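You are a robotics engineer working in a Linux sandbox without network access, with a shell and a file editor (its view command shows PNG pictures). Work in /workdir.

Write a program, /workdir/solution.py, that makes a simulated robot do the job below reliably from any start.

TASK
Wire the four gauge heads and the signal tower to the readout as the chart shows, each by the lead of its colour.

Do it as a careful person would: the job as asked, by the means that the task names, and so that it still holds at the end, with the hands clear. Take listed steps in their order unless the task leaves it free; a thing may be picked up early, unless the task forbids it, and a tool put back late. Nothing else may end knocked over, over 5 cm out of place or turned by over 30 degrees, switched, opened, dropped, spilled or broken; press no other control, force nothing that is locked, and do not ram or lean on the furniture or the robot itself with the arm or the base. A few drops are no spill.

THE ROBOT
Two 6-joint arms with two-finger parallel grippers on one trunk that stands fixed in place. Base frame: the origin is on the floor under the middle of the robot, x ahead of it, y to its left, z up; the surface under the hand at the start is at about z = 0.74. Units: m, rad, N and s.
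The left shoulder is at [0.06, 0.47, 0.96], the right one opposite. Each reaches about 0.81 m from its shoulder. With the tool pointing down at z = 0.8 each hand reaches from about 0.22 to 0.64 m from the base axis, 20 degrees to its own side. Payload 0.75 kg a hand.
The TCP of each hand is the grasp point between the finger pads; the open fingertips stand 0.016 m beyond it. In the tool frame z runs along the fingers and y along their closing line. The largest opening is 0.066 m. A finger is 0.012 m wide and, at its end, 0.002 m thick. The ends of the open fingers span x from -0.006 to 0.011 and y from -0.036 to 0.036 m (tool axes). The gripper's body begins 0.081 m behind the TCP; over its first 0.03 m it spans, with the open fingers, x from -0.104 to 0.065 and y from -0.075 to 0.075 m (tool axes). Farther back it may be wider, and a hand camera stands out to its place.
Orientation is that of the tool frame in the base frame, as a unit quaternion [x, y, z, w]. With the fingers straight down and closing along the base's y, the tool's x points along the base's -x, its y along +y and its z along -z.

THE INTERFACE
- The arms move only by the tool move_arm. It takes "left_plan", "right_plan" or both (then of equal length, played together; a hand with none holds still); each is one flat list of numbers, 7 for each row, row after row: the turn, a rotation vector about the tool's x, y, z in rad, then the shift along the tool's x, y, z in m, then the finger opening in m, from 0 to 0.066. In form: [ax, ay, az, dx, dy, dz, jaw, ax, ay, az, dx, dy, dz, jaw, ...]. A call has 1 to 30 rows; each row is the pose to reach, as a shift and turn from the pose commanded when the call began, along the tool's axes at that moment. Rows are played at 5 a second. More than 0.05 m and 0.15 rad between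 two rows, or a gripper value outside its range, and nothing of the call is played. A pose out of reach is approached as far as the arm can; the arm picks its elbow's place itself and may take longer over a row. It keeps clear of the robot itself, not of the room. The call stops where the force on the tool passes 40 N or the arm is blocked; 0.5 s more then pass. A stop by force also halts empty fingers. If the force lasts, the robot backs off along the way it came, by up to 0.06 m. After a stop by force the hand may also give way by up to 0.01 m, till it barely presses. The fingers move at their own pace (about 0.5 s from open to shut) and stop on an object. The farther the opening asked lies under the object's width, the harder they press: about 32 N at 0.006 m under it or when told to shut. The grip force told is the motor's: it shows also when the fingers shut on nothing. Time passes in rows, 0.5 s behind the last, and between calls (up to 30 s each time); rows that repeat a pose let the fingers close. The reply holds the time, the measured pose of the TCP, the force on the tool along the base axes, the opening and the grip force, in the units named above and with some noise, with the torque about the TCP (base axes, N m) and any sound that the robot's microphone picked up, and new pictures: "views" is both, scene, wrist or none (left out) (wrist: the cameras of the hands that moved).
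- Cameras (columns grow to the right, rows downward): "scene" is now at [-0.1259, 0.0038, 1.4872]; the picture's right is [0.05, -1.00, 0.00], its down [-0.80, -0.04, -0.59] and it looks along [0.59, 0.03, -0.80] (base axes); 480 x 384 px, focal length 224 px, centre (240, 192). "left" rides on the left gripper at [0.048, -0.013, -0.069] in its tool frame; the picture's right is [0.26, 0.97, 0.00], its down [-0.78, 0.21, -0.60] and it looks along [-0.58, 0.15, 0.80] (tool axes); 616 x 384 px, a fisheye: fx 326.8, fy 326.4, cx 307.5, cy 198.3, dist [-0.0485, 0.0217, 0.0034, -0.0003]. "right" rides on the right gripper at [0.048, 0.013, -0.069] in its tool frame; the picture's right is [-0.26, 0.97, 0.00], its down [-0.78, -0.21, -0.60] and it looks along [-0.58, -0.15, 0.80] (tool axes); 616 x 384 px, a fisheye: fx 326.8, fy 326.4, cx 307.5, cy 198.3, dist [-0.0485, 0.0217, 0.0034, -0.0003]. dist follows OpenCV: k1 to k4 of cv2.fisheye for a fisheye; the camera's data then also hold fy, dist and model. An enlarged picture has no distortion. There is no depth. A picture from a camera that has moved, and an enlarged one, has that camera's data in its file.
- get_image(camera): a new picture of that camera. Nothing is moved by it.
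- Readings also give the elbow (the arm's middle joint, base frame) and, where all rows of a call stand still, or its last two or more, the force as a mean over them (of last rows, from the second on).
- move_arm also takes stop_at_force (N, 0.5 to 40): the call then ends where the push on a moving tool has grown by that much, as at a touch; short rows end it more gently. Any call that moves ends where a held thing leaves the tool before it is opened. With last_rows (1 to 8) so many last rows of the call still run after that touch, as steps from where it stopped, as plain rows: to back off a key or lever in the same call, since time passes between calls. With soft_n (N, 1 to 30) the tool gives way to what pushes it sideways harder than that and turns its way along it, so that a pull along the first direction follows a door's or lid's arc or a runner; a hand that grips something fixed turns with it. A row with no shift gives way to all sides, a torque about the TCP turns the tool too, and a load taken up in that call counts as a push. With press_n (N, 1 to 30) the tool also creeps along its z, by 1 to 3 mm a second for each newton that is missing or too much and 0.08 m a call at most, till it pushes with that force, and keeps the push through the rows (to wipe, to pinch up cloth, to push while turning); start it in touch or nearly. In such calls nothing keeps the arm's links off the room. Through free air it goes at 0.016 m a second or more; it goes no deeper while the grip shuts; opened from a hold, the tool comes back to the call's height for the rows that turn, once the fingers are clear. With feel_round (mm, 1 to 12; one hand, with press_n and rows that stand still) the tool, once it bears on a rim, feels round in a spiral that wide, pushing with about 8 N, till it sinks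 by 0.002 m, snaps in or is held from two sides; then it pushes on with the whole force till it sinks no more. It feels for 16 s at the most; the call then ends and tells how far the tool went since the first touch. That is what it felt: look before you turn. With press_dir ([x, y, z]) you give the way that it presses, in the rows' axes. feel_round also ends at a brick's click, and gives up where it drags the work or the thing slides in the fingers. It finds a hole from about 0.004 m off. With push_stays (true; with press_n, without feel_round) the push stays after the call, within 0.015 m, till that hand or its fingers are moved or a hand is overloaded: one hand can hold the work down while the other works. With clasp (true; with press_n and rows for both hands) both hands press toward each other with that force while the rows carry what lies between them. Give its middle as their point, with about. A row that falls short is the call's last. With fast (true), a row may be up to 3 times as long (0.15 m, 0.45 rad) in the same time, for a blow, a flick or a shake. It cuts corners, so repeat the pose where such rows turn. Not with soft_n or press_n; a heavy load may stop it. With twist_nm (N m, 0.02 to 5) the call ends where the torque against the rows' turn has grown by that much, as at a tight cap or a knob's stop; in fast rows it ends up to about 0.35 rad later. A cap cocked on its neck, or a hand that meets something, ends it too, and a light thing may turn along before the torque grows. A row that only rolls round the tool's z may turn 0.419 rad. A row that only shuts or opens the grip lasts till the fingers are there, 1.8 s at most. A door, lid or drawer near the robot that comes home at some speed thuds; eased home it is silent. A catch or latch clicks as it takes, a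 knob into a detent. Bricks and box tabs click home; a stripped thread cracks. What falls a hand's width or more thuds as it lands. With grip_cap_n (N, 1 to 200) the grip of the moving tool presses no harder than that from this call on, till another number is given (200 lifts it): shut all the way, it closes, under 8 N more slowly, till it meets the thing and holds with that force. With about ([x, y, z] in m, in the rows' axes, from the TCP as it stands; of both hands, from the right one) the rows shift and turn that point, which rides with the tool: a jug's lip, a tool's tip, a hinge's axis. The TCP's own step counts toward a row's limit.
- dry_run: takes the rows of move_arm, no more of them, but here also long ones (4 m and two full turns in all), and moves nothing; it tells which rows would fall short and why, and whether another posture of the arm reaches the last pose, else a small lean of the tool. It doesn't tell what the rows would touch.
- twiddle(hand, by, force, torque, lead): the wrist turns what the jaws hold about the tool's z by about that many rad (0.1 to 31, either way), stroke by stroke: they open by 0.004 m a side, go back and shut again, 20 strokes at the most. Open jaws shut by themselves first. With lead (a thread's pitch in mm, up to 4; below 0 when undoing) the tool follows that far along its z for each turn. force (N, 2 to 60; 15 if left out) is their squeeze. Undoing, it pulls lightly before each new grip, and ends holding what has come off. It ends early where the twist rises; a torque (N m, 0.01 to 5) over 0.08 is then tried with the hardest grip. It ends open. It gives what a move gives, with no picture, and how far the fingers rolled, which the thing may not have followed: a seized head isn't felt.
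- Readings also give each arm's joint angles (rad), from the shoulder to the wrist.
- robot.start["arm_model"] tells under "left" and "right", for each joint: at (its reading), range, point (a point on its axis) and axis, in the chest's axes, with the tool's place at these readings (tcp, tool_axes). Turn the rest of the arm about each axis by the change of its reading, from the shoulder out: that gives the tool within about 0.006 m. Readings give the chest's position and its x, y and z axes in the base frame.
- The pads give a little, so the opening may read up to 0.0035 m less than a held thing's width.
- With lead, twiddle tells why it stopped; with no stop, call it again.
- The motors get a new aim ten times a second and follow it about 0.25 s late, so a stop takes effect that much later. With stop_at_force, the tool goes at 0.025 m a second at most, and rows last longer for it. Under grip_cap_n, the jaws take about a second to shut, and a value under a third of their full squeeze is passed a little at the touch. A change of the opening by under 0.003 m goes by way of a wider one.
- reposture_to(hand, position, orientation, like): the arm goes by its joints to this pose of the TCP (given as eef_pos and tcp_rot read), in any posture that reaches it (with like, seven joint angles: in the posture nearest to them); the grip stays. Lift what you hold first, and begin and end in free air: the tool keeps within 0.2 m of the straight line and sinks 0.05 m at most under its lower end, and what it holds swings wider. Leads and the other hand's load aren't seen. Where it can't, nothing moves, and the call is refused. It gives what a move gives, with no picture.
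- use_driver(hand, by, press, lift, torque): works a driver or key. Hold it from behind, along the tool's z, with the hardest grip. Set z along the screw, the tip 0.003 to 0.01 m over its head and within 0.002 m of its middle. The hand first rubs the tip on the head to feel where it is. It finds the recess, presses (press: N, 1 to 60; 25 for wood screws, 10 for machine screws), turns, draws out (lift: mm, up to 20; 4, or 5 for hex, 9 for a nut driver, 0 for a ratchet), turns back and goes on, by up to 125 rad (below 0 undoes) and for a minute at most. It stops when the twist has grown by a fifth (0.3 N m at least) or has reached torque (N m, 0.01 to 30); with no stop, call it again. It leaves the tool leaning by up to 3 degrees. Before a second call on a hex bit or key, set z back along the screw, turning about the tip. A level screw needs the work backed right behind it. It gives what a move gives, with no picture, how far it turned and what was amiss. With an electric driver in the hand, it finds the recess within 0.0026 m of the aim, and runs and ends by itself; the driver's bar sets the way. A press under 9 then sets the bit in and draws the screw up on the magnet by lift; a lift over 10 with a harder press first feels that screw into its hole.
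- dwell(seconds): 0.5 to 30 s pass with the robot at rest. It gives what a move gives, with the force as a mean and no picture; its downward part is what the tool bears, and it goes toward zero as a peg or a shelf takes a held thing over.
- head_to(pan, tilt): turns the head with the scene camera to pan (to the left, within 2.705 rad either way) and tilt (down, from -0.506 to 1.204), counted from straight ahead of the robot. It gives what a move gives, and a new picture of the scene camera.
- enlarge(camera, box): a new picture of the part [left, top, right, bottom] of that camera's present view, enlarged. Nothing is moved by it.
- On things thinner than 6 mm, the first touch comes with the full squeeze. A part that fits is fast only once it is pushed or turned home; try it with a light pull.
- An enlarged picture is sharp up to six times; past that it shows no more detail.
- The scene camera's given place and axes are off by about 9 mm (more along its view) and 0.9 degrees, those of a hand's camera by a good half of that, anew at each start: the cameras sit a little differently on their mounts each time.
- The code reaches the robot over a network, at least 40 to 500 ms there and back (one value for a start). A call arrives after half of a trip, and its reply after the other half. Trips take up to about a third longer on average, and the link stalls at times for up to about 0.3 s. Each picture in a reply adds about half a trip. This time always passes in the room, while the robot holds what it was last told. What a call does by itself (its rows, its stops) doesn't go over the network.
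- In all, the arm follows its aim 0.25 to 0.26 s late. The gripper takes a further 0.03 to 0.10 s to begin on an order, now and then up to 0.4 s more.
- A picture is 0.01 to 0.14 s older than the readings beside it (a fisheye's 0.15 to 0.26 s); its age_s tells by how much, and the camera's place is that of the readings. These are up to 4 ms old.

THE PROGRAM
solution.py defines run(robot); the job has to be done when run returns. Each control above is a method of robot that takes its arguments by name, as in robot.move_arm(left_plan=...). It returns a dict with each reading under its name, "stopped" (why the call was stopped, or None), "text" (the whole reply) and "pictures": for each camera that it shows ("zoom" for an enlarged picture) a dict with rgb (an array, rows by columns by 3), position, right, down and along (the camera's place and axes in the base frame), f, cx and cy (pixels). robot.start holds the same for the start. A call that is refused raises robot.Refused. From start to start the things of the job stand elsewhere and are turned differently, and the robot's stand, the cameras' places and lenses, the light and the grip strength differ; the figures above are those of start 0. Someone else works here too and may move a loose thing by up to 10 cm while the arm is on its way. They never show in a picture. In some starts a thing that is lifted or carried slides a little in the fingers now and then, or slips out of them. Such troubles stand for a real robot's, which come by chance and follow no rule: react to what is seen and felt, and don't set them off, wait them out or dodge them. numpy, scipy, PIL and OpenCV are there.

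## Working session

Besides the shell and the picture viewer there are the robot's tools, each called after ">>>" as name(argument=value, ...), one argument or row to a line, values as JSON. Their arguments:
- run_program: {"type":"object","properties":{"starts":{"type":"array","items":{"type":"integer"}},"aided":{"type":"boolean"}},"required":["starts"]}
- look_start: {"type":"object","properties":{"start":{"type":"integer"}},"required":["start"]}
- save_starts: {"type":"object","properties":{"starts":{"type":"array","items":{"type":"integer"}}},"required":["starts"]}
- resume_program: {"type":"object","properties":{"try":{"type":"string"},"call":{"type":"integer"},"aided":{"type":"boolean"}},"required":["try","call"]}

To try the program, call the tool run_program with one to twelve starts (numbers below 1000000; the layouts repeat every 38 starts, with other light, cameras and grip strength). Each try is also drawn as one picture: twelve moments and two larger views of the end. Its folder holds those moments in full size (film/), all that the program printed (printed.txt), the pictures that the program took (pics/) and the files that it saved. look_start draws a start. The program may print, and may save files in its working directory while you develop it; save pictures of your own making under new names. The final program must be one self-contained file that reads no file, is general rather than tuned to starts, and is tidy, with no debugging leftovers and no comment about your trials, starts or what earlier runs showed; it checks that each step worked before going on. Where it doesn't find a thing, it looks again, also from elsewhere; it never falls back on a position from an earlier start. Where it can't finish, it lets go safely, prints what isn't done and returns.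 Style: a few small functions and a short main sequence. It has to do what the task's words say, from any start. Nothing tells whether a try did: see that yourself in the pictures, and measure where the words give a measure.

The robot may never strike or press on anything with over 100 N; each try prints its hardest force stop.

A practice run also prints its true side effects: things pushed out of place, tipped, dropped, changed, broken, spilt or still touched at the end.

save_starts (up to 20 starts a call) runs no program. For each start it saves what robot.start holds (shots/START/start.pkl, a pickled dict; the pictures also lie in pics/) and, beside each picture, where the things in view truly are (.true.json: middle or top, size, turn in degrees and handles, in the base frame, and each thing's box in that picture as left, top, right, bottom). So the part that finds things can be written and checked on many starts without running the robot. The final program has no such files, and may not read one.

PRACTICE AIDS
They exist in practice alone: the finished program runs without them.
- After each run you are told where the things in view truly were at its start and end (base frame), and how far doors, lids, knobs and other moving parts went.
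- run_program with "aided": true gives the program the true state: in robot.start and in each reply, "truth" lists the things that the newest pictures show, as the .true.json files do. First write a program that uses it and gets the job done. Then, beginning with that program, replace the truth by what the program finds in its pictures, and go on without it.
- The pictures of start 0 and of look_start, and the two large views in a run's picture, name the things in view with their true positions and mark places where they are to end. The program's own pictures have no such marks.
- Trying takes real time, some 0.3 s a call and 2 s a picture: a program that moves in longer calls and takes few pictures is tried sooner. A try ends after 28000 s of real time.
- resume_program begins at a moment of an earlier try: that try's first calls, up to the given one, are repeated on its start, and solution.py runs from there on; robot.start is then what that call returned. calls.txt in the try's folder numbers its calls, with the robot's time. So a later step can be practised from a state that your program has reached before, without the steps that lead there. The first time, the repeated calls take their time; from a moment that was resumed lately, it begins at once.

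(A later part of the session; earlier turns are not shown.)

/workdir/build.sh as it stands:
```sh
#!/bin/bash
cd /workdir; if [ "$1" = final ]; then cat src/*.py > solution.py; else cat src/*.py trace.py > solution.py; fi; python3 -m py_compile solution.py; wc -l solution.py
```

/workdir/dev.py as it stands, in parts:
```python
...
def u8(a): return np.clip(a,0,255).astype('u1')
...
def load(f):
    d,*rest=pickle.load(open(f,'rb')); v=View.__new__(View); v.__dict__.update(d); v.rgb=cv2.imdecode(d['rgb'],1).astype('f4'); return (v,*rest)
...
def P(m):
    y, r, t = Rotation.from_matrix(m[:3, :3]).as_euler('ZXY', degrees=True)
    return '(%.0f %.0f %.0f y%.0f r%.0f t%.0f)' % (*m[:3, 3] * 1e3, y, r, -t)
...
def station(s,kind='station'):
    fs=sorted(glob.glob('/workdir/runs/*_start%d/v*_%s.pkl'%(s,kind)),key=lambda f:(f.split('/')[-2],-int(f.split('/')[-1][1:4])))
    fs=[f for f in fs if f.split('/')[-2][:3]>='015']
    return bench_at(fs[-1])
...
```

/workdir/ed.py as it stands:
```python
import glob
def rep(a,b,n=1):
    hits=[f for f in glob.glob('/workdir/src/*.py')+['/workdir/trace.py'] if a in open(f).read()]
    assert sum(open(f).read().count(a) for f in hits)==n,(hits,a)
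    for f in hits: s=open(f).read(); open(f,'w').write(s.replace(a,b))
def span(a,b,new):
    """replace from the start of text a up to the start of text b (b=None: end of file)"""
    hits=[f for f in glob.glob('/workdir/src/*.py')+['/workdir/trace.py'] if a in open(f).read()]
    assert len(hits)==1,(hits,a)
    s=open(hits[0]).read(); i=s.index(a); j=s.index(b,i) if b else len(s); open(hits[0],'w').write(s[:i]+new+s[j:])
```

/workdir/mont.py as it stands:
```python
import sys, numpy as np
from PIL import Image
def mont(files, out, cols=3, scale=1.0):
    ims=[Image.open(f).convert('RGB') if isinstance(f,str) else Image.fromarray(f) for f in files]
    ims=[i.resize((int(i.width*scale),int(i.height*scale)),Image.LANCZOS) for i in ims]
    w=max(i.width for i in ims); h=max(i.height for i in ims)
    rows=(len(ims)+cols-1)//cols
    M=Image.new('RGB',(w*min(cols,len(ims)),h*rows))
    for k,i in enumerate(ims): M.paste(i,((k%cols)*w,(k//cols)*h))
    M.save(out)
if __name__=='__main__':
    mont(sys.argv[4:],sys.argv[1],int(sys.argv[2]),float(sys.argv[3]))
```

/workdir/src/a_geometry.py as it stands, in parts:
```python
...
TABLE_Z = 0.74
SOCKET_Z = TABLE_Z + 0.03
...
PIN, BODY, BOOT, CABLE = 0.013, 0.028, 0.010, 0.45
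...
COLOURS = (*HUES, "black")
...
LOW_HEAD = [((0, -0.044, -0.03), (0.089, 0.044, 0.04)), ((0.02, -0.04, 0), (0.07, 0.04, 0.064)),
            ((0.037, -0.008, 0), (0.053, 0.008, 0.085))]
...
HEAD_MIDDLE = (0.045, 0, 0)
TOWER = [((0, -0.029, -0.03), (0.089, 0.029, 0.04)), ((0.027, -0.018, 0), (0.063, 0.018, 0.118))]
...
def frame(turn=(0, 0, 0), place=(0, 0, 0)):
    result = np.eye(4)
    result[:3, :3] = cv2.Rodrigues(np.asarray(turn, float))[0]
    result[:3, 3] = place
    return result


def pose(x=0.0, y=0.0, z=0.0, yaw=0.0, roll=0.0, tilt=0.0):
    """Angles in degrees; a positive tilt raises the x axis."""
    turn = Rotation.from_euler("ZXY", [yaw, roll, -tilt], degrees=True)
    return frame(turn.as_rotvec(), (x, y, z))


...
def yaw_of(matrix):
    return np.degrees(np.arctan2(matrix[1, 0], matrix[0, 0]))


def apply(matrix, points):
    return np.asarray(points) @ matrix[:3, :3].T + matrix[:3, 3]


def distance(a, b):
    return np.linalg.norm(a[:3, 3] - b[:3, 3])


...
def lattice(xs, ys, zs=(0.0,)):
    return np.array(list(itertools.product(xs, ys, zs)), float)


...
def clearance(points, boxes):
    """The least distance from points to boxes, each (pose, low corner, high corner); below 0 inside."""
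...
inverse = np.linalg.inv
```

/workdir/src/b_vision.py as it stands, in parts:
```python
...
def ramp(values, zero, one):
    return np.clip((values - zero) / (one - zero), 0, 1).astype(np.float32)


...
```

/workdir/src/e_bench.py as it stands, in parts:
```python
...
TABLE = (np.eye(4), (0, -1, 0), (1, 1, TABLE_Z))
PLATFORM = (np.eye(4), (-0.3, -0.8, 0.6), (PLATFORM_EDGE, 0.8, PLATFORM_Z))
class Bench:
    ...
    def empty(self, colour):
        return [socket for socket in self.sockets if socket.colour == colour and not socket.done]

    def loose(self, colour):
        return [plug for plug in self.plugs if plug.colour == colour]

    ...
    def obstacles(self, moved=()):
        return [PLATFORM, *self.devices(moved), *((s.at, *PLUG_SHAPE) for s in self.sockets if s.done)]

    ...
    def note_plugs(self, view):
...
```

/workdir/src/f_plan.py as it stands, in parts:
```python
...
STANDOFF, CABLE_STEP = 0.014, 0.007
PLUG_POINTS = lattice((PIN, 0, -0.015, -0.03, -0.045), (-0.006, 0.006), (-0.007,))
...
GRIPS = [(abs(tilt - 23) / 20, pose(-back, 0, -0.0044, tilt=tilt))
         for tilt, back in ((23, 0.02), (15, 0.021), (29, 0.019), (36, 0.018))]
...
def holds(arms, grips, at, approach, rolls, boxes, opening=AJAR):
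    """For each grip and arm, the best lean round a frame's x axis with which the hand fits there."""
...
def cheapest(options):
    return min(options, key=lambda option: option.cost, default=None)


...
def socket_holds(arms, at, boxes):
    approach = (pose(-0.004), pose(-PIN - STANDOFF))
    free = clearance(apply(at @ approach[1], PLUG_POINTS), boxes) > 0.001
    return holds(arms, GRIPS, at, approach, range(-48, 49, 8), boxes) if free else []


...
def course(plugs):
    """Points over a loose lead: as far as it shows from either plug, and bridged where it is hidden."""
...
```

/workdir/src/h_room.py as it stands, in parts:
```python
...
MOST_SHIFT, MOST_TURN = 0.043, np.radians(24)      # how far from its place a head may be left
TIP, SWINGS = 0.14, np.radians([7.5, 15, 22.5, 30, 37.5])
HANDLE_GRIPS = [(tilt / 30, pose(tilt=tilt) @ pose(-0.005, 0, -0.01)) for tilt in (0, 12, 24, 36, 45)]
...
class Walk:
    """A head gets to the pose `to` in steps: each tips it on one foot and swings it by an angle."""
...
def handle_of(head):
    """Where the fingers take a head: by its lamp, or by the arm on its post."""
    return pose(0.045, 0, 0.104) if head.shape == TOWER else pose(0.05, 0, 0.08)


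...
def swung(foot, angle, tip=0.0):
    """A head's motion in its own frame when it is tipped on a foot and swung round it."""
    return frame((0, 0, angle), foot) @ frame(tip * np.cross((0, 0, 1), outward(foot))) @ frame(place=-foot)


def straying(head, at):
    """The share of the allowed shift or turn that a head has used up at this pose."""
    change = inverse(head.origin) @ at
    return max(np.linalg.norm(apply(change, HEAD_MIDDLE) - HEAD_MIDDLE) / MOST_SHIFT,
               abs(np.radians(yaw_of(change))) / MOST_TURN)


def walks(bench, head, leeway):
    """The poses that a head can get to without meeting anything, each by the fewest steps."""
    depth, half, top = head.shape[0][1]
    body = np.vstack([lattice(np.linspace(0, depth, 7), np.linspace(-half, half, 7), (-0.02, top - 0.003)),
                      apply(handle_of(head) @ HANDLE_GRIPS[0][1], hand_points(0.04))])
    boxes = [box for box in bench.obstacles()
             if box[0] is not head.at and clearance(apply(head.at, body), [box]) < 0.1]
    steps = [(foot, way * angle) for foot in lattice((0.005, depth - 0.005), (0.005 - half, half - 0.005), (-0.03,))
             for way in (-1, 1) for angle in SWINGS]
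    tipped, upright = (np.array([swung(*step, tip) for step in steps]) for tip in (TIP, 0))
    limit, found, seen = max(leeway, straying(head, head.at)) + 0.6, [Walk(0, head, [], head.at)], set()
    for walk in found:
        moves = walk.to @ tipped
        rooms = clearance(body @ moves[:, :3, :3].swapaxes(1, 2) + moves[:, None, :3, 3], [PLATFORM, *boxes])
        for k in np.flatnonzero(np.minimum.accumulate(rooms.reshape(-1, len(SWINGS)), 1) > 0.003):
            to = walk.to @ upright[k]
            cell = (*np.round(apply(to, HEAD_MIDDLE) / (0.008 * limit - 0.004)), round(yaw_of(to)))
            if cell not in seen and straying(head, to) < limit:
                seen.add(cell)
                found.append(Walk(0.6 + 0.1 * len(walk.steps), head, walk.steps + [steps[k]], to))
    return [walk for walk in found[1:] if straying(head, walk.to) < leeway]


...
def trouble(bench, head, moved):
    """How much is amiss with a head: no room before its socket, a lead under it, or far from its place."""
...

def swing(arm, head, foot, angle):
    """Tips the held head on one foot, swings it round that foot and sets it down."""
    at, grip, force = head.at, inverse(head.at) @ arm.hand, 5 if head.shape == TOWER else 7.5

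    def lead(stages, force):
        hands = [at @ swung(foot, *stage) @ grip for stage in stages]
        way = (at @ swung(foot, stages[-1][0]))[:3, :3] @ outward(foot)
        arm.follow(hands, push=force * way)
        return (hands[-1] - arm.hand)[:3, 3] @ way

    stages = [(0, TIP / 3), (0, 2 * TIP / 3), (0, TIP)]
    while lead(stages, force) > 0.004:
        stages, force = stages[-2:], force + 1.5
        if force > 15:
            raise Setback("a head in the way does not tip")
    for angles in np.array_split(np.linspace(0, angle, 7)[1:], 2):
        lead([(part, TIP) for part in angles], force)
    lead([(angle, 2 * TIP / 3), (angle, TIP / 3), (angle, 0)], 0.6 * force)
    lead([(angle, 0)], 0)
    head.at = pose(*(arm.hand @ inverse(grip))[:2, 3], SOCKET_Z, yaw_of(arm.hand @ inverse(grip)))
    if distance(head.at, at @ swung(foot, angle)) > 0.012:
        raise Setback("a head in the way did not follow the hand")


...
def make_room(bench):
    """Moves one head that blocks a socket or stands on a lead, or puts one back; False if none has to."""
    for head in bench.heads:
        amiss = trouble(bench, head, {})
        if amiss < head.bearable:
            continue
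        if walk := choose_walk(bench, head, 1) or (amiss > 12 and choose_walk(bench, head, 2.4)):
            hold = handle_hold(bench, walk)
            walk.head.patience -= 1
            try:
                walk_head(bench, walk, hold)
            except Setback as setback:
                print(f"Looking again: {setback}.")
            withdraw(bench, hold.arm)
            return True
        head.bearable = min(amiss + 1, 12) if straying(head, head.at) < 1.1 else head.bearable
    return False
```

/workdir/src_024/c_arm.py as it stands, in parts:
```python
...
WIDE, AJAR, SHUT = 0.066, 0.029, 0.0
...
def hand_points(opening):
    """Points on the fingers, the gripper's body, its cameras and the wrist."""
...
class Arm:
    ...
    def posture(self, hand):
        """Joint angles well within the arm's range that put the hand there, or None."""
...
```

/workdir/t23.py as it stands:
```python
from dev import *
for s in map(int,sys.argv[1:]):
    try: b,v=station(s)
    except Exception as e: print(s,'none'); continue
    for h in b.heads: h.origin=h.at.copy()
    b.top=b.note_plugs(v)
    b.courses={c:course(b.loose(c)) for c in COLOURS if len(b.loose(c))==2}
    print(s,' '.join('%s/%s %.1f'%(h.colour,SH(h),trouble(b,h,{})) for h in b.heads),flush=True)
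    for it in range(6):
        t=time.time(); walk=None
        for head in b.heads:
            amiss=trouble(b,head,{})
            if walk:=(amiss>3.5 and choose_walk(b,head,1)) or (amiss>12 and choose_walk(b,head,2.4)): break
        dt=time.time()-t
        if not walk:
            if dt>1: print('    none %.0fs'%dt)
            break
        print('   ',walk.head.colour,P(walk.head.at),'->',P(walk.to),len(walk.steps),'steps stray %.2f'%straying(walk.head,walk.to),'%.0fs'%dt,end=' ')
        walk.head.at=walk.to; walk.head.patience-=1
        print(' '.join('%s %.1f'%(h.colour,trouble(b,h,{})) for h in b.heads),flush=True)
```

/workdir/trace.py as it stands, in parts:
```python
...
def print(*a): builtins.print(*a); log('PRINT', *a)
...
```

```bash
cd /workdir && cat tmp/a.txt; cat > t25.py <<'EOF'
from dev import *
b,v=station(26)
for h in b.heads: h.origin=h.at.copy()
b.top=b.note_plugs(v)
b.courses={c:course(b.loose(c)) for c in COLOURS if len(b.loose(c))==2}
H={h.colour:h for h in b.heads}
print([(s.colour,P(s.at)) for s in b.sockets])
H['black'].at=pose(.637,-.252,.77,-48)
R=[(trouble(b,H['black'],{H['red']:w.to}),trouble(b,H['red'],{H['red']:w.to}),len(w.steps),P(w.to)) for w in walks(b,H['red'],1)]
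print(len(R))
for r in sorted(R)[:10]: print(r)
cv2.imwrite('tmp/m.png',u8(v.rgb)[-800:,:,::-1])
EOF
python3 t25.py
```

```text
21 blue/tall 0.0 yellow/low 0.0 green/low 0.4 black/tower 36.9 red/tall 33.0
    black (601 -337 770 y-8 r0 t-0) -> (642 -364 770 y14 r0 t-0) 3 steps stray 0.97 50s blue 0.0 yellow 0.0 green 0.4 black 5.0 red 33.0
    red (480 -349 770 y-3 r0 t-0) -> (445 -350 770 y20 r0 t-0) 2 steps stray 0.95 37s blue 0.0 yellow 0.0 green 0.7 black 2.1 red 30.6
    red (445 -350 770 y20 r0 t-0) -> (520 -352 770 y12 r0 t-0) 4 steps stray 0.93 14s blue 0.0 yellow 0.0 green 0.4 black 32.1 red 3.4
    black (642 -364 770 y14 r0 t-0) -> (626 -388 770 y14 r0 t-0) 3 steps stray 0.96 23s blue 0.0 yellow 0.0 green 0.4 black 23.6 red 3.4
    red (520 -352 770 y12 r0 t-0) -> (514 -341 770 y5 r0 t-0) 3 steps stray 0.87 21s blue 0.0 yellow 0.0 green 0.4 black 7.9 red 9.9
    black (626 -388 770 y14 r0 t-0) -> (620 -390 770 y14 r0 t-0) 2 steps stray 0.94 23s blue 0.0 yellow 0.0 green 0.4 black 6.6 red 9.9
24 blue/tall 30.7 yellow/low 0.0 green/low 0.0 red/tall 0.0 black/tower 0.0
    blue (515 370 770 y12 r0 t-0) -> (545 368 770 y-3 r0 t-0) 2 steps stray 0.78 15s blue 1.0 yellow 0.0 green 0.0 red 0.0 black 0.0
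[('yellow', '(534 108 770 y-11 r0 t-0)'), ('blue', '(525 63 770 y-11 r0 t-0)'), ('red', '(516 18 770 y-11 r0 t-0)'), ('green', '(507 -27 770 y-11 r0 t-0)'), ('black', '(498 -72 770 y-11 r0 t-0)'), ('blue', '(487 371 770 y14 r0 t-0)'), ('yellow', '(493 228 770 y16 r0 t-0)'), ('green', '(480 -191 770 y-6 r0 t-0)'), ('black', '(628 -285 770 y-33 r0 t-0)'), ('red', '(499 -302 770 y-2 r0 t-0)')]
330
(np.float64(16.102324071803867), np.float64(3.628980955459863e-95), 2, '(499 -302 770 y-2 r0 t-0)')
(np.float64(16.102324071803867), np.float64(0.0003569094268229391), 2, '(489 -302 770 y-2 r0 t-0)')
(np.float64(16.102324071803867), np.float64(0.00035690942682294936), 2, '(509 -303 770 y-2 r0 t-0)')
(np.float64(16.102324071803867), np.float64(0.0003569094268229524), 2, '(489 -301 770 y-2 r0 t-0)')
(np.float64(16.102324071803867), np.float64(0.00035690942682297495), 2, '(509 -302 770 y-2 r0 t-0)')
(np.float64(16.102324071803867), np.float64(0.00038525913965488964), 3, '(505 -311 770 y-2 r0 t-0)')
(np.float64(16.102324071803867), np.float64(0.0003852591396548944), 2, '(499 -292 770 y-2 r0 t-0)')
(np.float64(16.102324071803867), np.float64(0.00038525913965490856), 2, '(498 -312 770 y-2 r0 t-0)')
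(np.float64(16.102324071803867), np.float64(0.001862645149230945), 3, '(502 -287 770 y-9 r0 t-0)')
(np.float64(16.102324071803867), np.float64(0.001862645149230955), 1, '(494 -303 770 y6 r0 t-0)')
```

View /workdir/tmp/m.png

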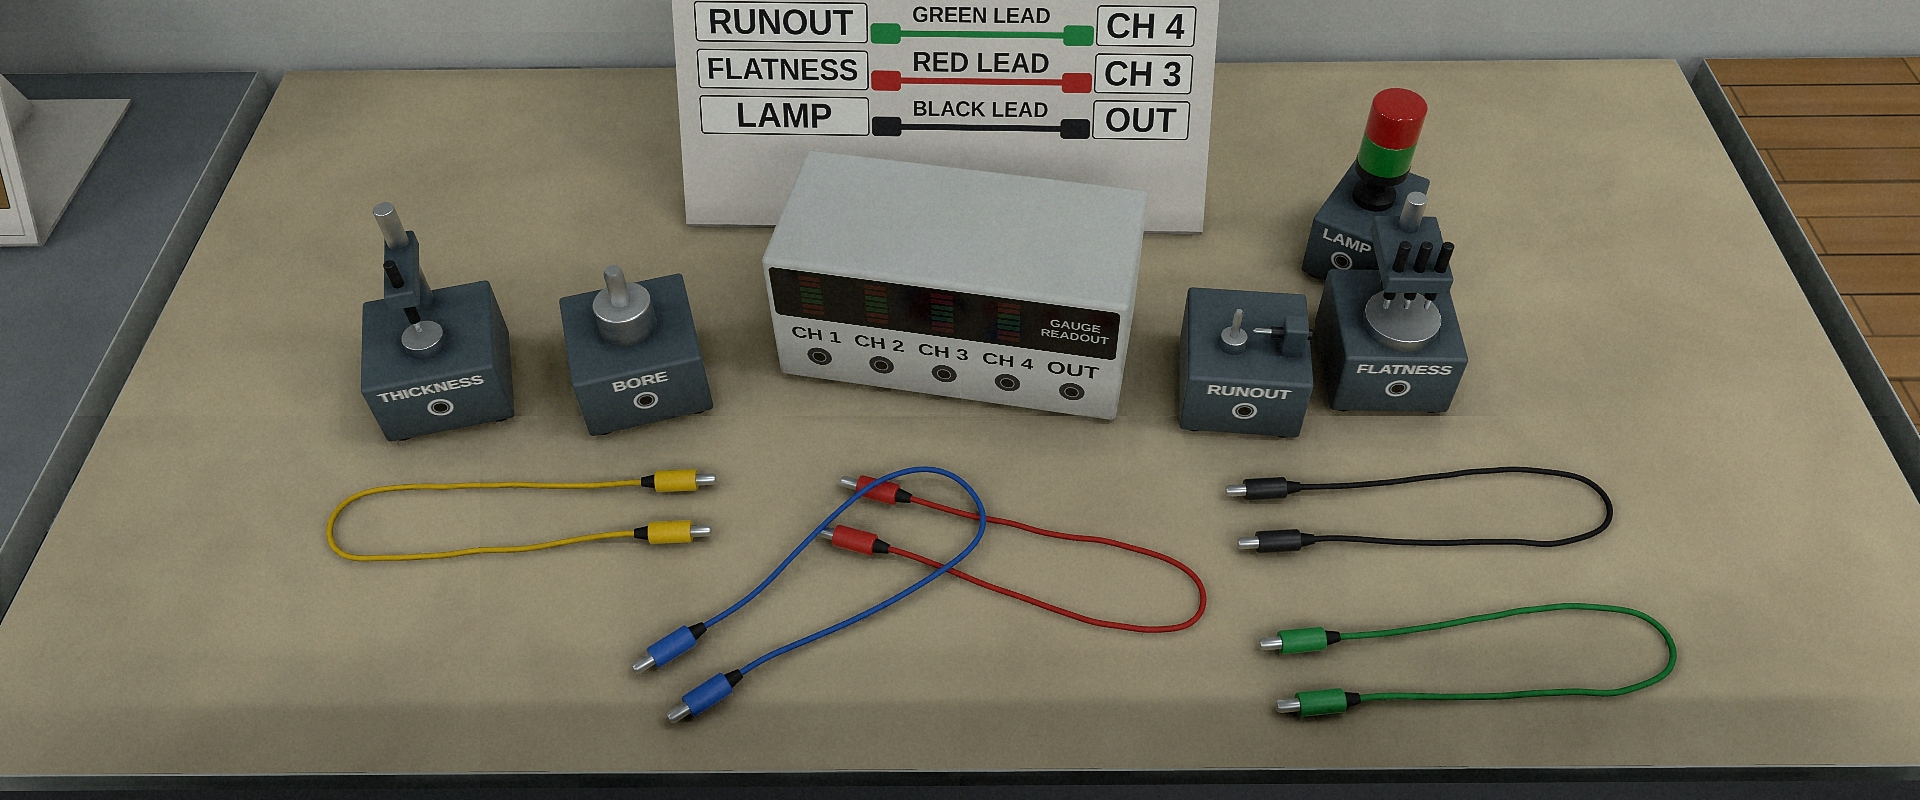

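```bash
cd /workdir && python3 - <<'EOF'
from dev import *
for d in sorted(glob.glob('runs/02[34]_*')):
    fs=sorted(glob.glob(d+'/v*_survey.pkl')); S=pickle.load(open(fs[-1],'rb'))[1]['sockets']
    out=[]
    for c in COLOURS:
        e=[s for s in S if s[-2]==c]
        if len(e)==2: out.append('%s %.0f%s'%(c,1e3*distance(e[0][0]@pose(-.05),e[1][0]@pose(-.05)),'' if e[0][-1] and e[1][-1] else '!'))
    print(d[5:],out)
EOF
```

```text
023_start10 ['red 296', 'yellow 160', 'green 136', 'blue 303', 'black 269']
023_start11 ['red 317', 'yellow 95', 'green 139', 'blue 322', 'black 334']
023_start18 ['red 307', 'yellow 109', 'green 151', 'blue 293', 'black 321']
023_start19 ['red 284', 'yellow 129!', 'green 165', 'blue 230', 'black 297']
023_start20 ['red 291', 'yellow 107', 'green 155', 'blue 264', 'black 305']
023_start21 ['red 223', 'yellow 146', 'green 162', 'blue 305', 'black 249!']
023_start22 ['red 284', 'yellow 150', 'green 151', 'blue 268!', 'black 303']
023_start8 ['red 315', 'yellow 89', 'green 159', 'blue 283', 'black 249']
024_start0 ['red 307', 'yellow 113', 'green 135', 'blue 299', 'black 300']
024_start12 ['red 311', 'yellow 111', 'green 125', 'blue 333', 'black 323']
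024_start13 ['red 304', 'yellow 152', 'green 160', 'blue 295', 'black 303']
024_start14 ['red 320', 'yellow 114', 'green 147', 'blue 290', 'black 304']
024_start15 ['red 328', 'yellow 131', 'green 182', 'blue 327', 'black 355']
024_start16 ['red 320', 'yellow 136', 'green 162', 'blue 300', 'black 306']
024_start17 ['red 307', 'yellow 130', 'green 152', 'blue 306', 'black 301']
024_start23 ['red 314', 'yellow 135', 'green 168', 'blue 287', 'black 325']
024_start24 ['red 332', 'yellow 81', 'green 176', 'blue 191', 'black 313']
024_start4 ['red 322', 'yellow 122', 'green 129', 'blue 312', 'black 309']
024_start7 ['red 309', 'yellow 136', 'green 165', 'blue 291', 'black 293']
024_start9 ['red 318', 'yellow 130', 'green 145', 'blue 275', 'black 310']
```

```bash
cd /workdir && cat > tmp/e.py <<'EOF'
from ed import *
span('def walks(bench, head, leeway):','def swing(arm, head, foot, angle):','''def body_of(head):
    """Points on a head's housing, on its plug if that is in, and on the hand that holds it."""
    depth, half, top = head.shape[0][1]
    return np.vstack([lattice(np.linspace(0, depth, 7), np.linspace(-half, half, 7), (-0.02, top - 0.003)),
                      apply(handle_of(head) @ HANDLE_GRIPS[0][1], hand_points(0.04)), PLUG_POINTS * head.done])


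def walks(bench, head, leeway):
    """The poses that a head can get to without meeting anything, each by the fewest steps."""
    body, (depth, half, _) = body_of(head), head.shape[0][1]
    boxes = [box for box in bench.obstacles()
             if box[0] is not head.at and clearance(apply(head.at, body), [box]) < 0.1]
    feet = lattice((0.005, depth - 0.005), (0.005 - half, half - 0.005), (TABLE_Z - SOCKET_Z,))
    steps = [(foot, way * angle) for foot in feet for way in (-1, 1) for angle in SWINGS]
    tipped, upright = (np.array([swung(*step, tip) for step in steps]) for tip in (TIP, 0))
    limit, found, seen = max(leeway, straying(head, head.at)) + 0.6, [Walk(0, head, [], head.at)], set()
    for walk in found:
        moves = walk.to @ tipped
        rooms = clearance(body @ moves[:, :3, :3].swapaxes(1, 2) + moves[:, None, :3, 3], [PLATFORM, *boxes])
        for k in np.flatnonzero(np.minimum.accumulate(rooms.reshape(-1, len(SWINGS)), 1) > 0.003):
            to = walk.to @ upright[k]
            cell = (*np.round(apply(to, HEAD_MIDDLE) / (0.008 * limit - 0.004)), round(yaw_of(to)))
            if cell not in seen and straying(head, to) < limit:
                seen.add(cell)
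                found.append(Walk(0.6 + 0.1 * len(walk.steps), head, walk.steps + [steps[k]], to))
    return [walk for walk in found[1:] if straying(head, walk.to) < leeway]


def tightness(bench, at, boxes):
    """What it costs to plug in there; where the hand does not fit, this grows with the overlap."""
    if hold := cheapest(socket_holds(bench.arms, at, boxes)):
        return hold.cost
    leans = [at @ frame((roll, 0, 0), (-PIN - STANDOFF, 0, 0)) for roll in np.radians(range(-48, 49, 12))]
    hands = [lean @ grip for lean in leans for _, grip in GRIPS[::3]]
    points = np.array([np.vstack([apply(hand, hand_points(AJAR)), apply(leans[4], PLUG_POINTS)]) for hand in hands])
    gaps = clearance(points[:, :, None], [TABLE, *(box for box in boxes if 0 < distance(box[0], at) < 0.25)])
    overlaps = np.sqrt(np.maximum(1 - gaps / 0.012, 0).sum(1))
    return next((8 + overlaps[k] for k in np.argsort(overlaps)
                 if any(arm.posture(hands[k]) is not None for arm in bench.arms)), 30)


def trouble(bench, head, moved):
    """How much is amiss with a head: far from its place or its port, on a lead, or no room before its socket."""
    at = moved.get(head, head.at)
    housing, astray = [(at, *head.shape[0])], straying(head, at)
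    port = next(port for port in bench.ports if port.colour == head.colour)
    total = 2 * min(astray, 1) ** 6 + 6 * ramp(astray, 1, 1.18) + 0.5 * astray
    total += sum(1.5 * ramp(clearance(apply(plug.at, PLUG_POINTS), housing), 0.03, 0.01) for plug in bench.plugs)
    for colour in filter(bench.empty, bench.courses):
        gap = clearance(bench.courses[colour], housing)
        total += 3 * ramp(gap, 0.008, -0.004) ** 2 + 20 * ramp(gap, -0.004, -0.012) + 10 * ramp(gap, 0, -0.03)
    if bench.empty(head.colour):
        total += 15 * ramp(distance(at @ pose(-0.05), port.at @ pose(-0.05)) / CABLE, 0.74, 0.9) ** 2
    return total + (0 if head.done else 2 * tightness(bench, at, bench.obstacles(moved)))


def total_trouble(bench, heads, moved, total, limit=np.inf):
    """Adds the heads' troubles to a total, but only till that passes a limit."""
    for head in heads:
        total += trouble(bench, head, moved) if total < limit else 0
    return total


def arrange(bench, heads):
    """New poses for some of these heads that leave the least trouble, found by a random search."""
    rng = np.random.default_rng(0)
    walkers = [head for head in heads if head.shape != LOW_HEAD and head.patience > 0]
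    best = [(total_trouble(bench, heads, {}, 0), {})]
    for width in np.geomspace(1.0, 0.08, 1500 * len(walkers)):
        moved = dict(best[rng.integers(len(best))][1])
        for head in rng.choice(walkers, rng.integers(1, 3)):
            x, y, turn = rng.normal(0, width, 3) * (MOST_SHIFT, MOST_SHIFT, MOST_TURN)
            moved[head] = pose(x, y) @ moved.get(head, head.at) @ swung(np.array(HEAD_MIDDLE), turn)
            if rng.random() < 0.1:
                del moved[head]
        if moved and all(straying(head, at) < 2.4 and clearance(
                apply(at, body_of(head)), [box for box in bench.obstacles(moved) if box[0] is not at]) > 0.008
                for head, at in moved.items()):
            best.append((total_trouble(bench, heads, moved, len(moved), best[-1][0]), moved))
            best = sorted(best[:-1] if best[-1][0] >= best[-2][0] else best, key=lambda entry: entry[0])[:12]
    return best[0][1]


def handle_hold(bench, walk):
    """How an arm can hold a head all through a walk, or None."""
    handle, end = walk.head.at @ handle_of(walk.head), walk.to @ handle_of(walk.head)
    way = (pose(), pose(0.02, 0, 0.05), inverse(handle) @ end @ pose(0.025, 0, 0.05))
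    return cheapest(holds(bench.arms, HANDLE_GRIPS, handle, way, (0,), []))


def choose_walk(bench, troubled):
    """The walk of that head or of one before it that leads to their best arrangement, or None."""
    near = sorted((head for head in bench.heads if distance(head.at, troubled.at) < 0.19),
                  key=lambda head: head is not troubled)
    goals, options = arrange(bench, near), []
    for walker, goal in goals.items():
        least = total_trouble(bench, near, goals | {walker: walker.at}, 0)
        for walk in walks(bench, walker, max(1, straying(walker, goal) + 0.1)):
            if distance(walk.to, goal) < 0.03:
                walk.cost = total_trouble(bench, near, goals | {walker: walk.to}, walk.cost, least)
                if walk.cost < least and handle_hold(bench, walk):
                    least = walk.cost
                    options.append(walk)
    return cheapest(options)


''')
rep('choose_walk(bench, head, 1) or (amiss > 12 and choose_walk(bench, head, 2.4)):','choose_walk(bench, head):')
rep('if straying(head, head.at) < 1.1 else head.bearable','if straying(head, head.at) < 1 else head.bearable')
EOF
PYTHONPATH=. python3 tmp/e.py && sed -i 's/(amiss>3.5 and choose_walk(b,head,1)) or (amiss>12 and choose_walk(b,head,2.4))/amiss>3.5 and choose_walk(b,head)/' t23.py && sed -i '1a _a=arrange\ndef _ar(b,h):\n    g=_a(b,h); print("      goals",[(k.colour,P(v),round(straying(k,v),2)) for k,v in g.items()],"%.1f"%total_trouble(b,h,g,0)); return g\nchoose_walk.__globals__["arrange"]=_ar' t23.py && (python3 t23.py 21 > tmp/a.txt 2>&1 &) ; timeout 560 python3 t23.py 26 8 > tmp/b.txt 2>&1; cat tmp/a.txt tmp/b.txt
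```

```text
21 blue/tall 0.0 yellow/low 0.0 green/low 0.4 black/tower 36.0 red/tall 33.0
      goals [('red', '(545 -401 770 y-53 r0 t-0)', np.float64(2.26))] 9.5
    red (480 -349 770 y-3 r0 t-0) -> (526 -411 770 y-55 r0 t-0) 4 steps stray 2.33 107s blue 0.0 yellow 0.0 green 0.4 black 0.0 red 9.4
      goals [] 9.8
    none 28s
26 blue/tall 0.0 yellow/low 0.0 green/low 0.0 black/tower 31.9 red/tall 0.0
      goals [('black', '(666 -263 770 y-51 r0 t-0)', np.float64(0.73)), ('red', '(492 -311 770 y-12 r0 t-0)', np.float64(0.43))] 2.0
    red (499 -302 770 y-2 r0 t-0) -> (506 -312 770 y-17 r0 t-0) 2 steps stray 0.62 76s blue 0.0 yellow 0.0 green 0.0 black 24.0 red 0.4
      goals [('black', '(665 -267 770 y-51 r0 t-0)', np.float64(0.73))] 2.2
    black (628 -285 770 y-33 r0 t-0) -> (666 -278 770 y-26 r0 t-0) 2 steps stray 0.98 54s blue 0.0 yellow 0.0 green 0.0 black 7.0 red 0.4
      goals [('black', '(666 -266 770 y-50 r0 t-0)', np.float64(0.71))] 2.2
    none 42s
8 blue/tall 6.6 yellow/low 0.0 green/low 0.0 black/tower 39.1 red/tall 0.7
      goals [('blue', '(657 238 770 y11 r0 t-0)', np.float64(0.63))] 0.5
      goals [('black', '(597 -442 770 y10 r0 t-0)', np.float64(0.85)), ('red', '(472 -375 770 y-2 r0 t-0)', np.float64(0.44))] 2.1
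    red (465 -396 770 y2 r0 t-0) -> (483 -389 770 y9 r0 t-0) 3 steps stray 0.50 101s blue 6.6 yellow 0.0 green 0.0 black 40.1 red 0.3
      goals [('blue', '(657 238 770 y11 r0 t-0)', np.float64(0.63))] 0.5
      goals [('black', '(592 -444 770 y10 r0 t-0)', np.float64(0.85))] 2.0
    black (590 -392 770 y-11 r0 t-0) -> (606 -444 770 y12 r0 t-0) 2 steps stray 0.94 85s blue 6.6 yellow 0.0 green 0.0 black 2.3 red 0.3
      goals [('blue', '(657 238 770 y11 r0 t-0)', np.float64(0.63))] 0.5
    none 37s
```

```bash
cd /workdir && cat > tmp/e.py <<'EOF'
from ed import *
rep('    total = 2 * min(astray, 1) ** 6 + 6 * ramp(astray, 1, 1.18) + 0.5 * astray\n','    total = np.interp(straying(head, at), (0, 0.7, 1, 1.15, 2.4), (0, 0.5, 2.5, 8, 14))\n')
rep('    housing, astray = [(at, *head.shape[0])], straying(head, at)\n','    housing = [(at, *head.shape[0])]\n')
span('def arrange(bench, heads):','def swing(arm, head, foot, angle):','''def handle_holds(bench, head, to):
    """How an arm can hold a head on its way to a pose; the round lamp may be taken from the side."""
    handle, end = head.at @ handle_of(head), to @ handle_of(head)
    way = (pose(), pose(0.02, 0, 0.05), inverse(handle) @ end @ pose(0.025, 0, 0.05))
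    grips = [(cost + abs(yaw) / 100, pose(yaw=yaw) @ grip) for cost, grip in HANDLE_GRIPS
             for yaw in ((0, -30, 30) if head.shape == TOWER else (0,))]
    return holds(bench.arms, grips, handle, way, (0,), [])


def stands_free(bench, head, moved):
    boxes = [box for box in bench.obstacles(moved) if box[0] is not moved[head]]
    return straying(head, moved[head]) < 2.4 and clearance(apply(moved[head], body_of(head)), boxes) > 0.008


def arrange(bench, heads):
    """New poses for some of these heads that leave the least trouble, found by a random search."""
    rng = np.random.default_rng(0)
    walkers = [head for head in heads if head.shape != LOW_HEAD and head.patience > 0]
    best = [(total_trouble(bench, heads, {}, 0), {})] * 12
    for width in np.geomspace(1.0, 0.08, 1000 * len(walkers)):
        moved = dict(best[rng.integers(len(best))][1])
        for head in rng.choice(walkers, rng.integers(1, 3)):
            x, y, turn = rng.normal(0, width, 3) * (MOST_SHIFT, MOST_SHIFT, MOST_TURN)
            moved[head] = pose(x, y) @ moved.get(head, head.at) @ swung(np.array(HEAD_MIDDLE), turn)
            if rng.random() < 0.1:
                del moved[head]
        if moved and all(stands_free(bench, head, moved) for head in moved):
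            total = total_trouble(bench, heads, moved, len(moved), best[-1][0])
            if total < best[-1][0] and all(any(handle_holds(bench, *move)) for move in moved.items()):
                best = sorted([*best[:-1], (total, moved)], key=lambda entry: entry[0])
    return best[0][1]


def choose_walk(bench, troubled):
    """The walk of that head or of one near it that best leads to a good arrangement, or None."""
    near = sorted((head for head in bench.heads if distance(head.at, troubled.at) < 0.19),
                  key=lambda head: head is not troubled)
    goals, options = arrange(bench, near), []
    for walker, goal in goals.items():
        least = total_trouble(bench, near, goals | {walker: walker.at}, 0)
        for walk in walks(bench, walker, max(1, straying(walker, goal) + 0.1)):
            if distance(walk.to, goal) < 0.03:
                walk.cost = total_trouble(bench, near, goals | {walker: walk.to}, walk.cost, least)
                if walk.cost < least and any(handle_holds(bench, walker, walk.to)):
                    least = walk.cost
                    options.append(walk)
    return cheapest(options)


''')
rep('hold = handle_hold(bench, walk)','hold = cheapest(handle_holds(bench, walk.head, walk.to))')
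EOF
PYTHONPATH=. python3 tmp/e.py && sed -i 's/round(straying(k,v),2)/"%.2f"%straying(k,v)/' t23.py && (python3 t23.py 21 19 22 14 24 > tmp/a.txt 2>&1 &) ; (python3 t23.py 26 8 3 10 11 16 18 20 > tmp/b.txt 2>&1 &) ; sleep 570; cat tmp/a.txt tmp/b.txt
```

```text
21 blue/tall 0.0 yellow/low 0.0 green/low 0.4 black/tower 36.0 red/tall 33.0
      goals [('red', '(530 -402 770 y-21 r0 t-0)', '1.90')] 13.0
    red (480 -349 770 y-3 r0 t-0) -> (527 -398 770 y-25 r0 t-0) 4 steps stray 1.83 71s blue 0.0 yellow 0.0 green 0.4 black 2.1 red 11.4
      goals [('black', '(584 -324 770 y-6 r0 t-0)', '0.53')] 12.3
    black (601 -337 770 y-8 r0 t-0) -> (589 -327 770 y-8 r0 t-0) 3 steps stray 0.37 50s blue 0.0 yellow 0.0 green 0.4 black 0.5 red 11.4
      goals [] 12.3
    none 22s
19 blue/tall 33.0 yellow/low 0.0 green/low 0.1 black/tower 38.4 red/tall 0.0
      goals [('blue', '(514 305 770 y18 r0 t-0)', '0.97')] 4.4
    blue (483 335 770 y16 r0 t-0) -> (509 300 770 y16 r0 t-0) 3 steps stray 1.02 23s blue 4.8 yellow 0.0 green 0.1 black 38.4 red 0.0
      goals [] 4.8
      goals [('black', '(624 -363 770 y6 r0 t-0)', '0.99'), ('red', '(492 -299 770 y2 r0 t-0)', '0.34')] 3.3
    red (498 -313 770 y3 r0 t-0) -> (503 -306 770 y11 r0 t-0) 3 steps stray 0.33 48s blue 4.8 yellow 0.0 green 0.1 black 39.8 red 0.2
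      goals [] 4.8
      goals [('black', '(621 -362 770 y6 r0 t-0)', '0.97')] 3.1
    black (623 -302 770 y-18 r0 t-0) -> (631 -360 770 y5 r0 t-0) 2 steps stray 0.96 37s blue 4.8 yellow 0.0 green 0.1 black 3.1 red 0.2
      goals [] 4.8
    none 8s
22 blue/tall 29.7 yellow/low 0.0 green/low 0.0 red/tall 0.0 black/tower 36.7
      goals [('blue', '(446 332 770 y21 r0 t-0)', '0.66')] 0.5
    blue (424 321 770 y37 r0 t-0) -> (447 341 770 y22 r0 t-0) 2 steps stray 0.70 24s blue 0.5 yellow 0.0 green 0.0 red 0.0 black 36.7
      goals [('black', '(602 -407 770 y24 r0 t-0)', '0.80')] 1.7
    black (582 -362 770 y6 r0 t-0) -> (594 -413 770 y28 r0 t-0) 2 steps stray 0.94 40s blue 0.5 yellow 0.0 green 0.0 red 0.0 black 2.3
14 blue/tall 0.0 yellow/low 0.0 green/low 0.4 red/tall 33.1 black/tower 0.5
      goals [('red', '(506 -400 770 y3 r0 t-0)', '1.02')] 7.9
    red (462 -398 770 y-3 r0 t-0) -> (507 -405 770 y5 r0 t-0) 3 steps stray 1.04 57s blue 0.0 yellow 0.0 green 0.4 red 7.8 black 0.7
      goals [] 9.0
    none 57s
24 blue/tall 30.7 yellow/low 0.0 green/low 0.0 red/tall 0.0 black/tower 0.0
      goals [('blue', '(547 380 770 y-6 r0 t-0)', '0.75')] 1.1
    blue (515 370 770 y12 r0 t-0) -> (545 368 770 y-3 r0 t-0) 2 steps stray 0.78 31s blue 1.6 yellow 0.0 green 0.0 red 0.0 black 0.0
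26 blue/tall 0.0 yellow/low 0.0 green/low 0.0 black/tower 31.9 red/tall 0.0
      goals [('black', '(666 -266 770 y-50 r0 t-0)', '0.71'), ('red', '(483 -308 770 y-15 r0 t-0)', '0.57')] 2.1
    red (499 -302 770 y-2 r0 t-0) -> (490 -309 770 y-17 r0 t-0) 2 steps stray 0.62 62s blue 0.0 yellow 0.0 green 0.0 black 24.0 red 0.4
      goals [('black', '(666 -268 770 y-50 r0 t-0)', '0.70')] 2.1
    black (628 -285 770 y-33 r0 t-0) -> (668 -265 770 y-48 r0 t-0) 3 steps stray 0.78 47s blue 0.0 yellow 0.0 green 0.0 black 2.2 red 0.4
8 blue/tall 6.6 yellow/low 0.0 green/low 0.0 black/tower 39.1 red/tall 0.7
      goals [] 6.6
      goals [('black', '(587 -444 770 y10 r0 t-0)', '0.85'), ('red', '(480 -378 770 y1 r0 t-0)', '0.54')] 2.5
    red (465 -396 770 y2 r0 t-0) -> (483 -389 770 y9 r0 t-0) 3 steps stray 0.50 73s blue 6.6 yellow 0.0 green 0.0 black 40.1 red 0.4
      goals [] 6.6
      goals [('black', '(594 -442 770 y9 r0 t-0)', '0.83')] 2.5
    black (590 -392 770 y-11 r0 t-0) -> (606 -444 770 y12 r0 t-0) 2 steps stray 0.94 58s blue 6.6 yellow 0.0 green 0.0 black 2.6 red 0.4
      goals [] 6.6
    none 18s
3 blue/tall 0.0 yellow/low 0.0 green/low 0.0 black/tower 25.2 red/tall 0.0
      goals [('black', '(651 -286 770 y53 r0 t-0)', '0.67')] 0.7
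    black (649 -249 770 y37 r0 t-0) -> (651 -286 770 y52 r0 t-0) 2 steps stray 0.67 33s blue 0.0 yellow 0.0 green 0.0 black 0.7 red 0.0
10 blue/tall 0.0 yellow/low 0.0 green/low 0.0 red/tall 0.0 black/tower 28.3
      goals [('black', '(635 -374 770 y3 r0 t-0)', '0.70')] 1.0
    black (635 -331 770 y-14 r0 t-0) -> (642 -373 770 y1 r0 t-0) 2 steps stray 0.75 45s blue 0.0 yellow 0.0 green 0.0 red 0.0 black 1.4
11 blue/tall 0.0 yellow/low 0.2 green/low 0.2 red/tall 0.0 black/tower 27.1
      goals [('black', '(684 -271 770 y13 r0 t-0)', '0.47')] 0.6
    black (691 -245 770 y2 r0 t-0) -> (689 -267 770 y17 r0 t-0) 1 steps stray 0.62 28s blue 0.0 yellow 0.2 green 0.2 red 0.0 black 0.8
16 blue/tall 0.2 yellow/low 0.0 green/low 0.1 red/tall 0.0 black/tower 4.4
      goals [('black', '(531 -402 770 y6 r0 t-0)', '0.44')] 0.4
    black (527 -376 770 y-4 r0 t-0) -> (522 -398 770 y11 r0 t-0) 1 steps stray 0.62 38s blue 0.2 yellow 0.0 green 0.1 red 0.0 black 0.5
18 blue/tall 0.0 yellow/low 0.5 green/low 0.0 red/tall 0.0 black/tower 34.9
      goals [('black', '(648 -372 770 y11 r0 t-0)', '0.70')] 1.0
    black (651 -330 770 y-4 r0 t-0) -> (655 -372 770 y11 r0 t-0) 2 steps stray 0.70 37s blue 0.0 yellow 0.5 green 0.0 red 0.0 black 1.1
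20 blue/tall 0.0 yellow/low 0.0 green/low 0.0 red/tall 0.0 black/tower 37.1
      goals [('black', '(630 -466 770 y20 r0 t-0)', '0.78')] 1.3
    black (630 -418 770 y1 r0 t-0) -> (649 -460 770 y16 r0 t-0) 2 steps stray 0.83 37s blue 0.0 yellow 0.0 green 0.0 red 0.0 black 2.0
```

```bash
cd /workdir && ./build.sh && python3 -m pyflakes solution.py 2>/dev/null | head; timeout 300 python3 mock.py runs/015_start4 70 | tail -2
```

```text
1774 solution.py
Not done: the blue lead is plugged in at 0 of its 2 ends.
123 761
```

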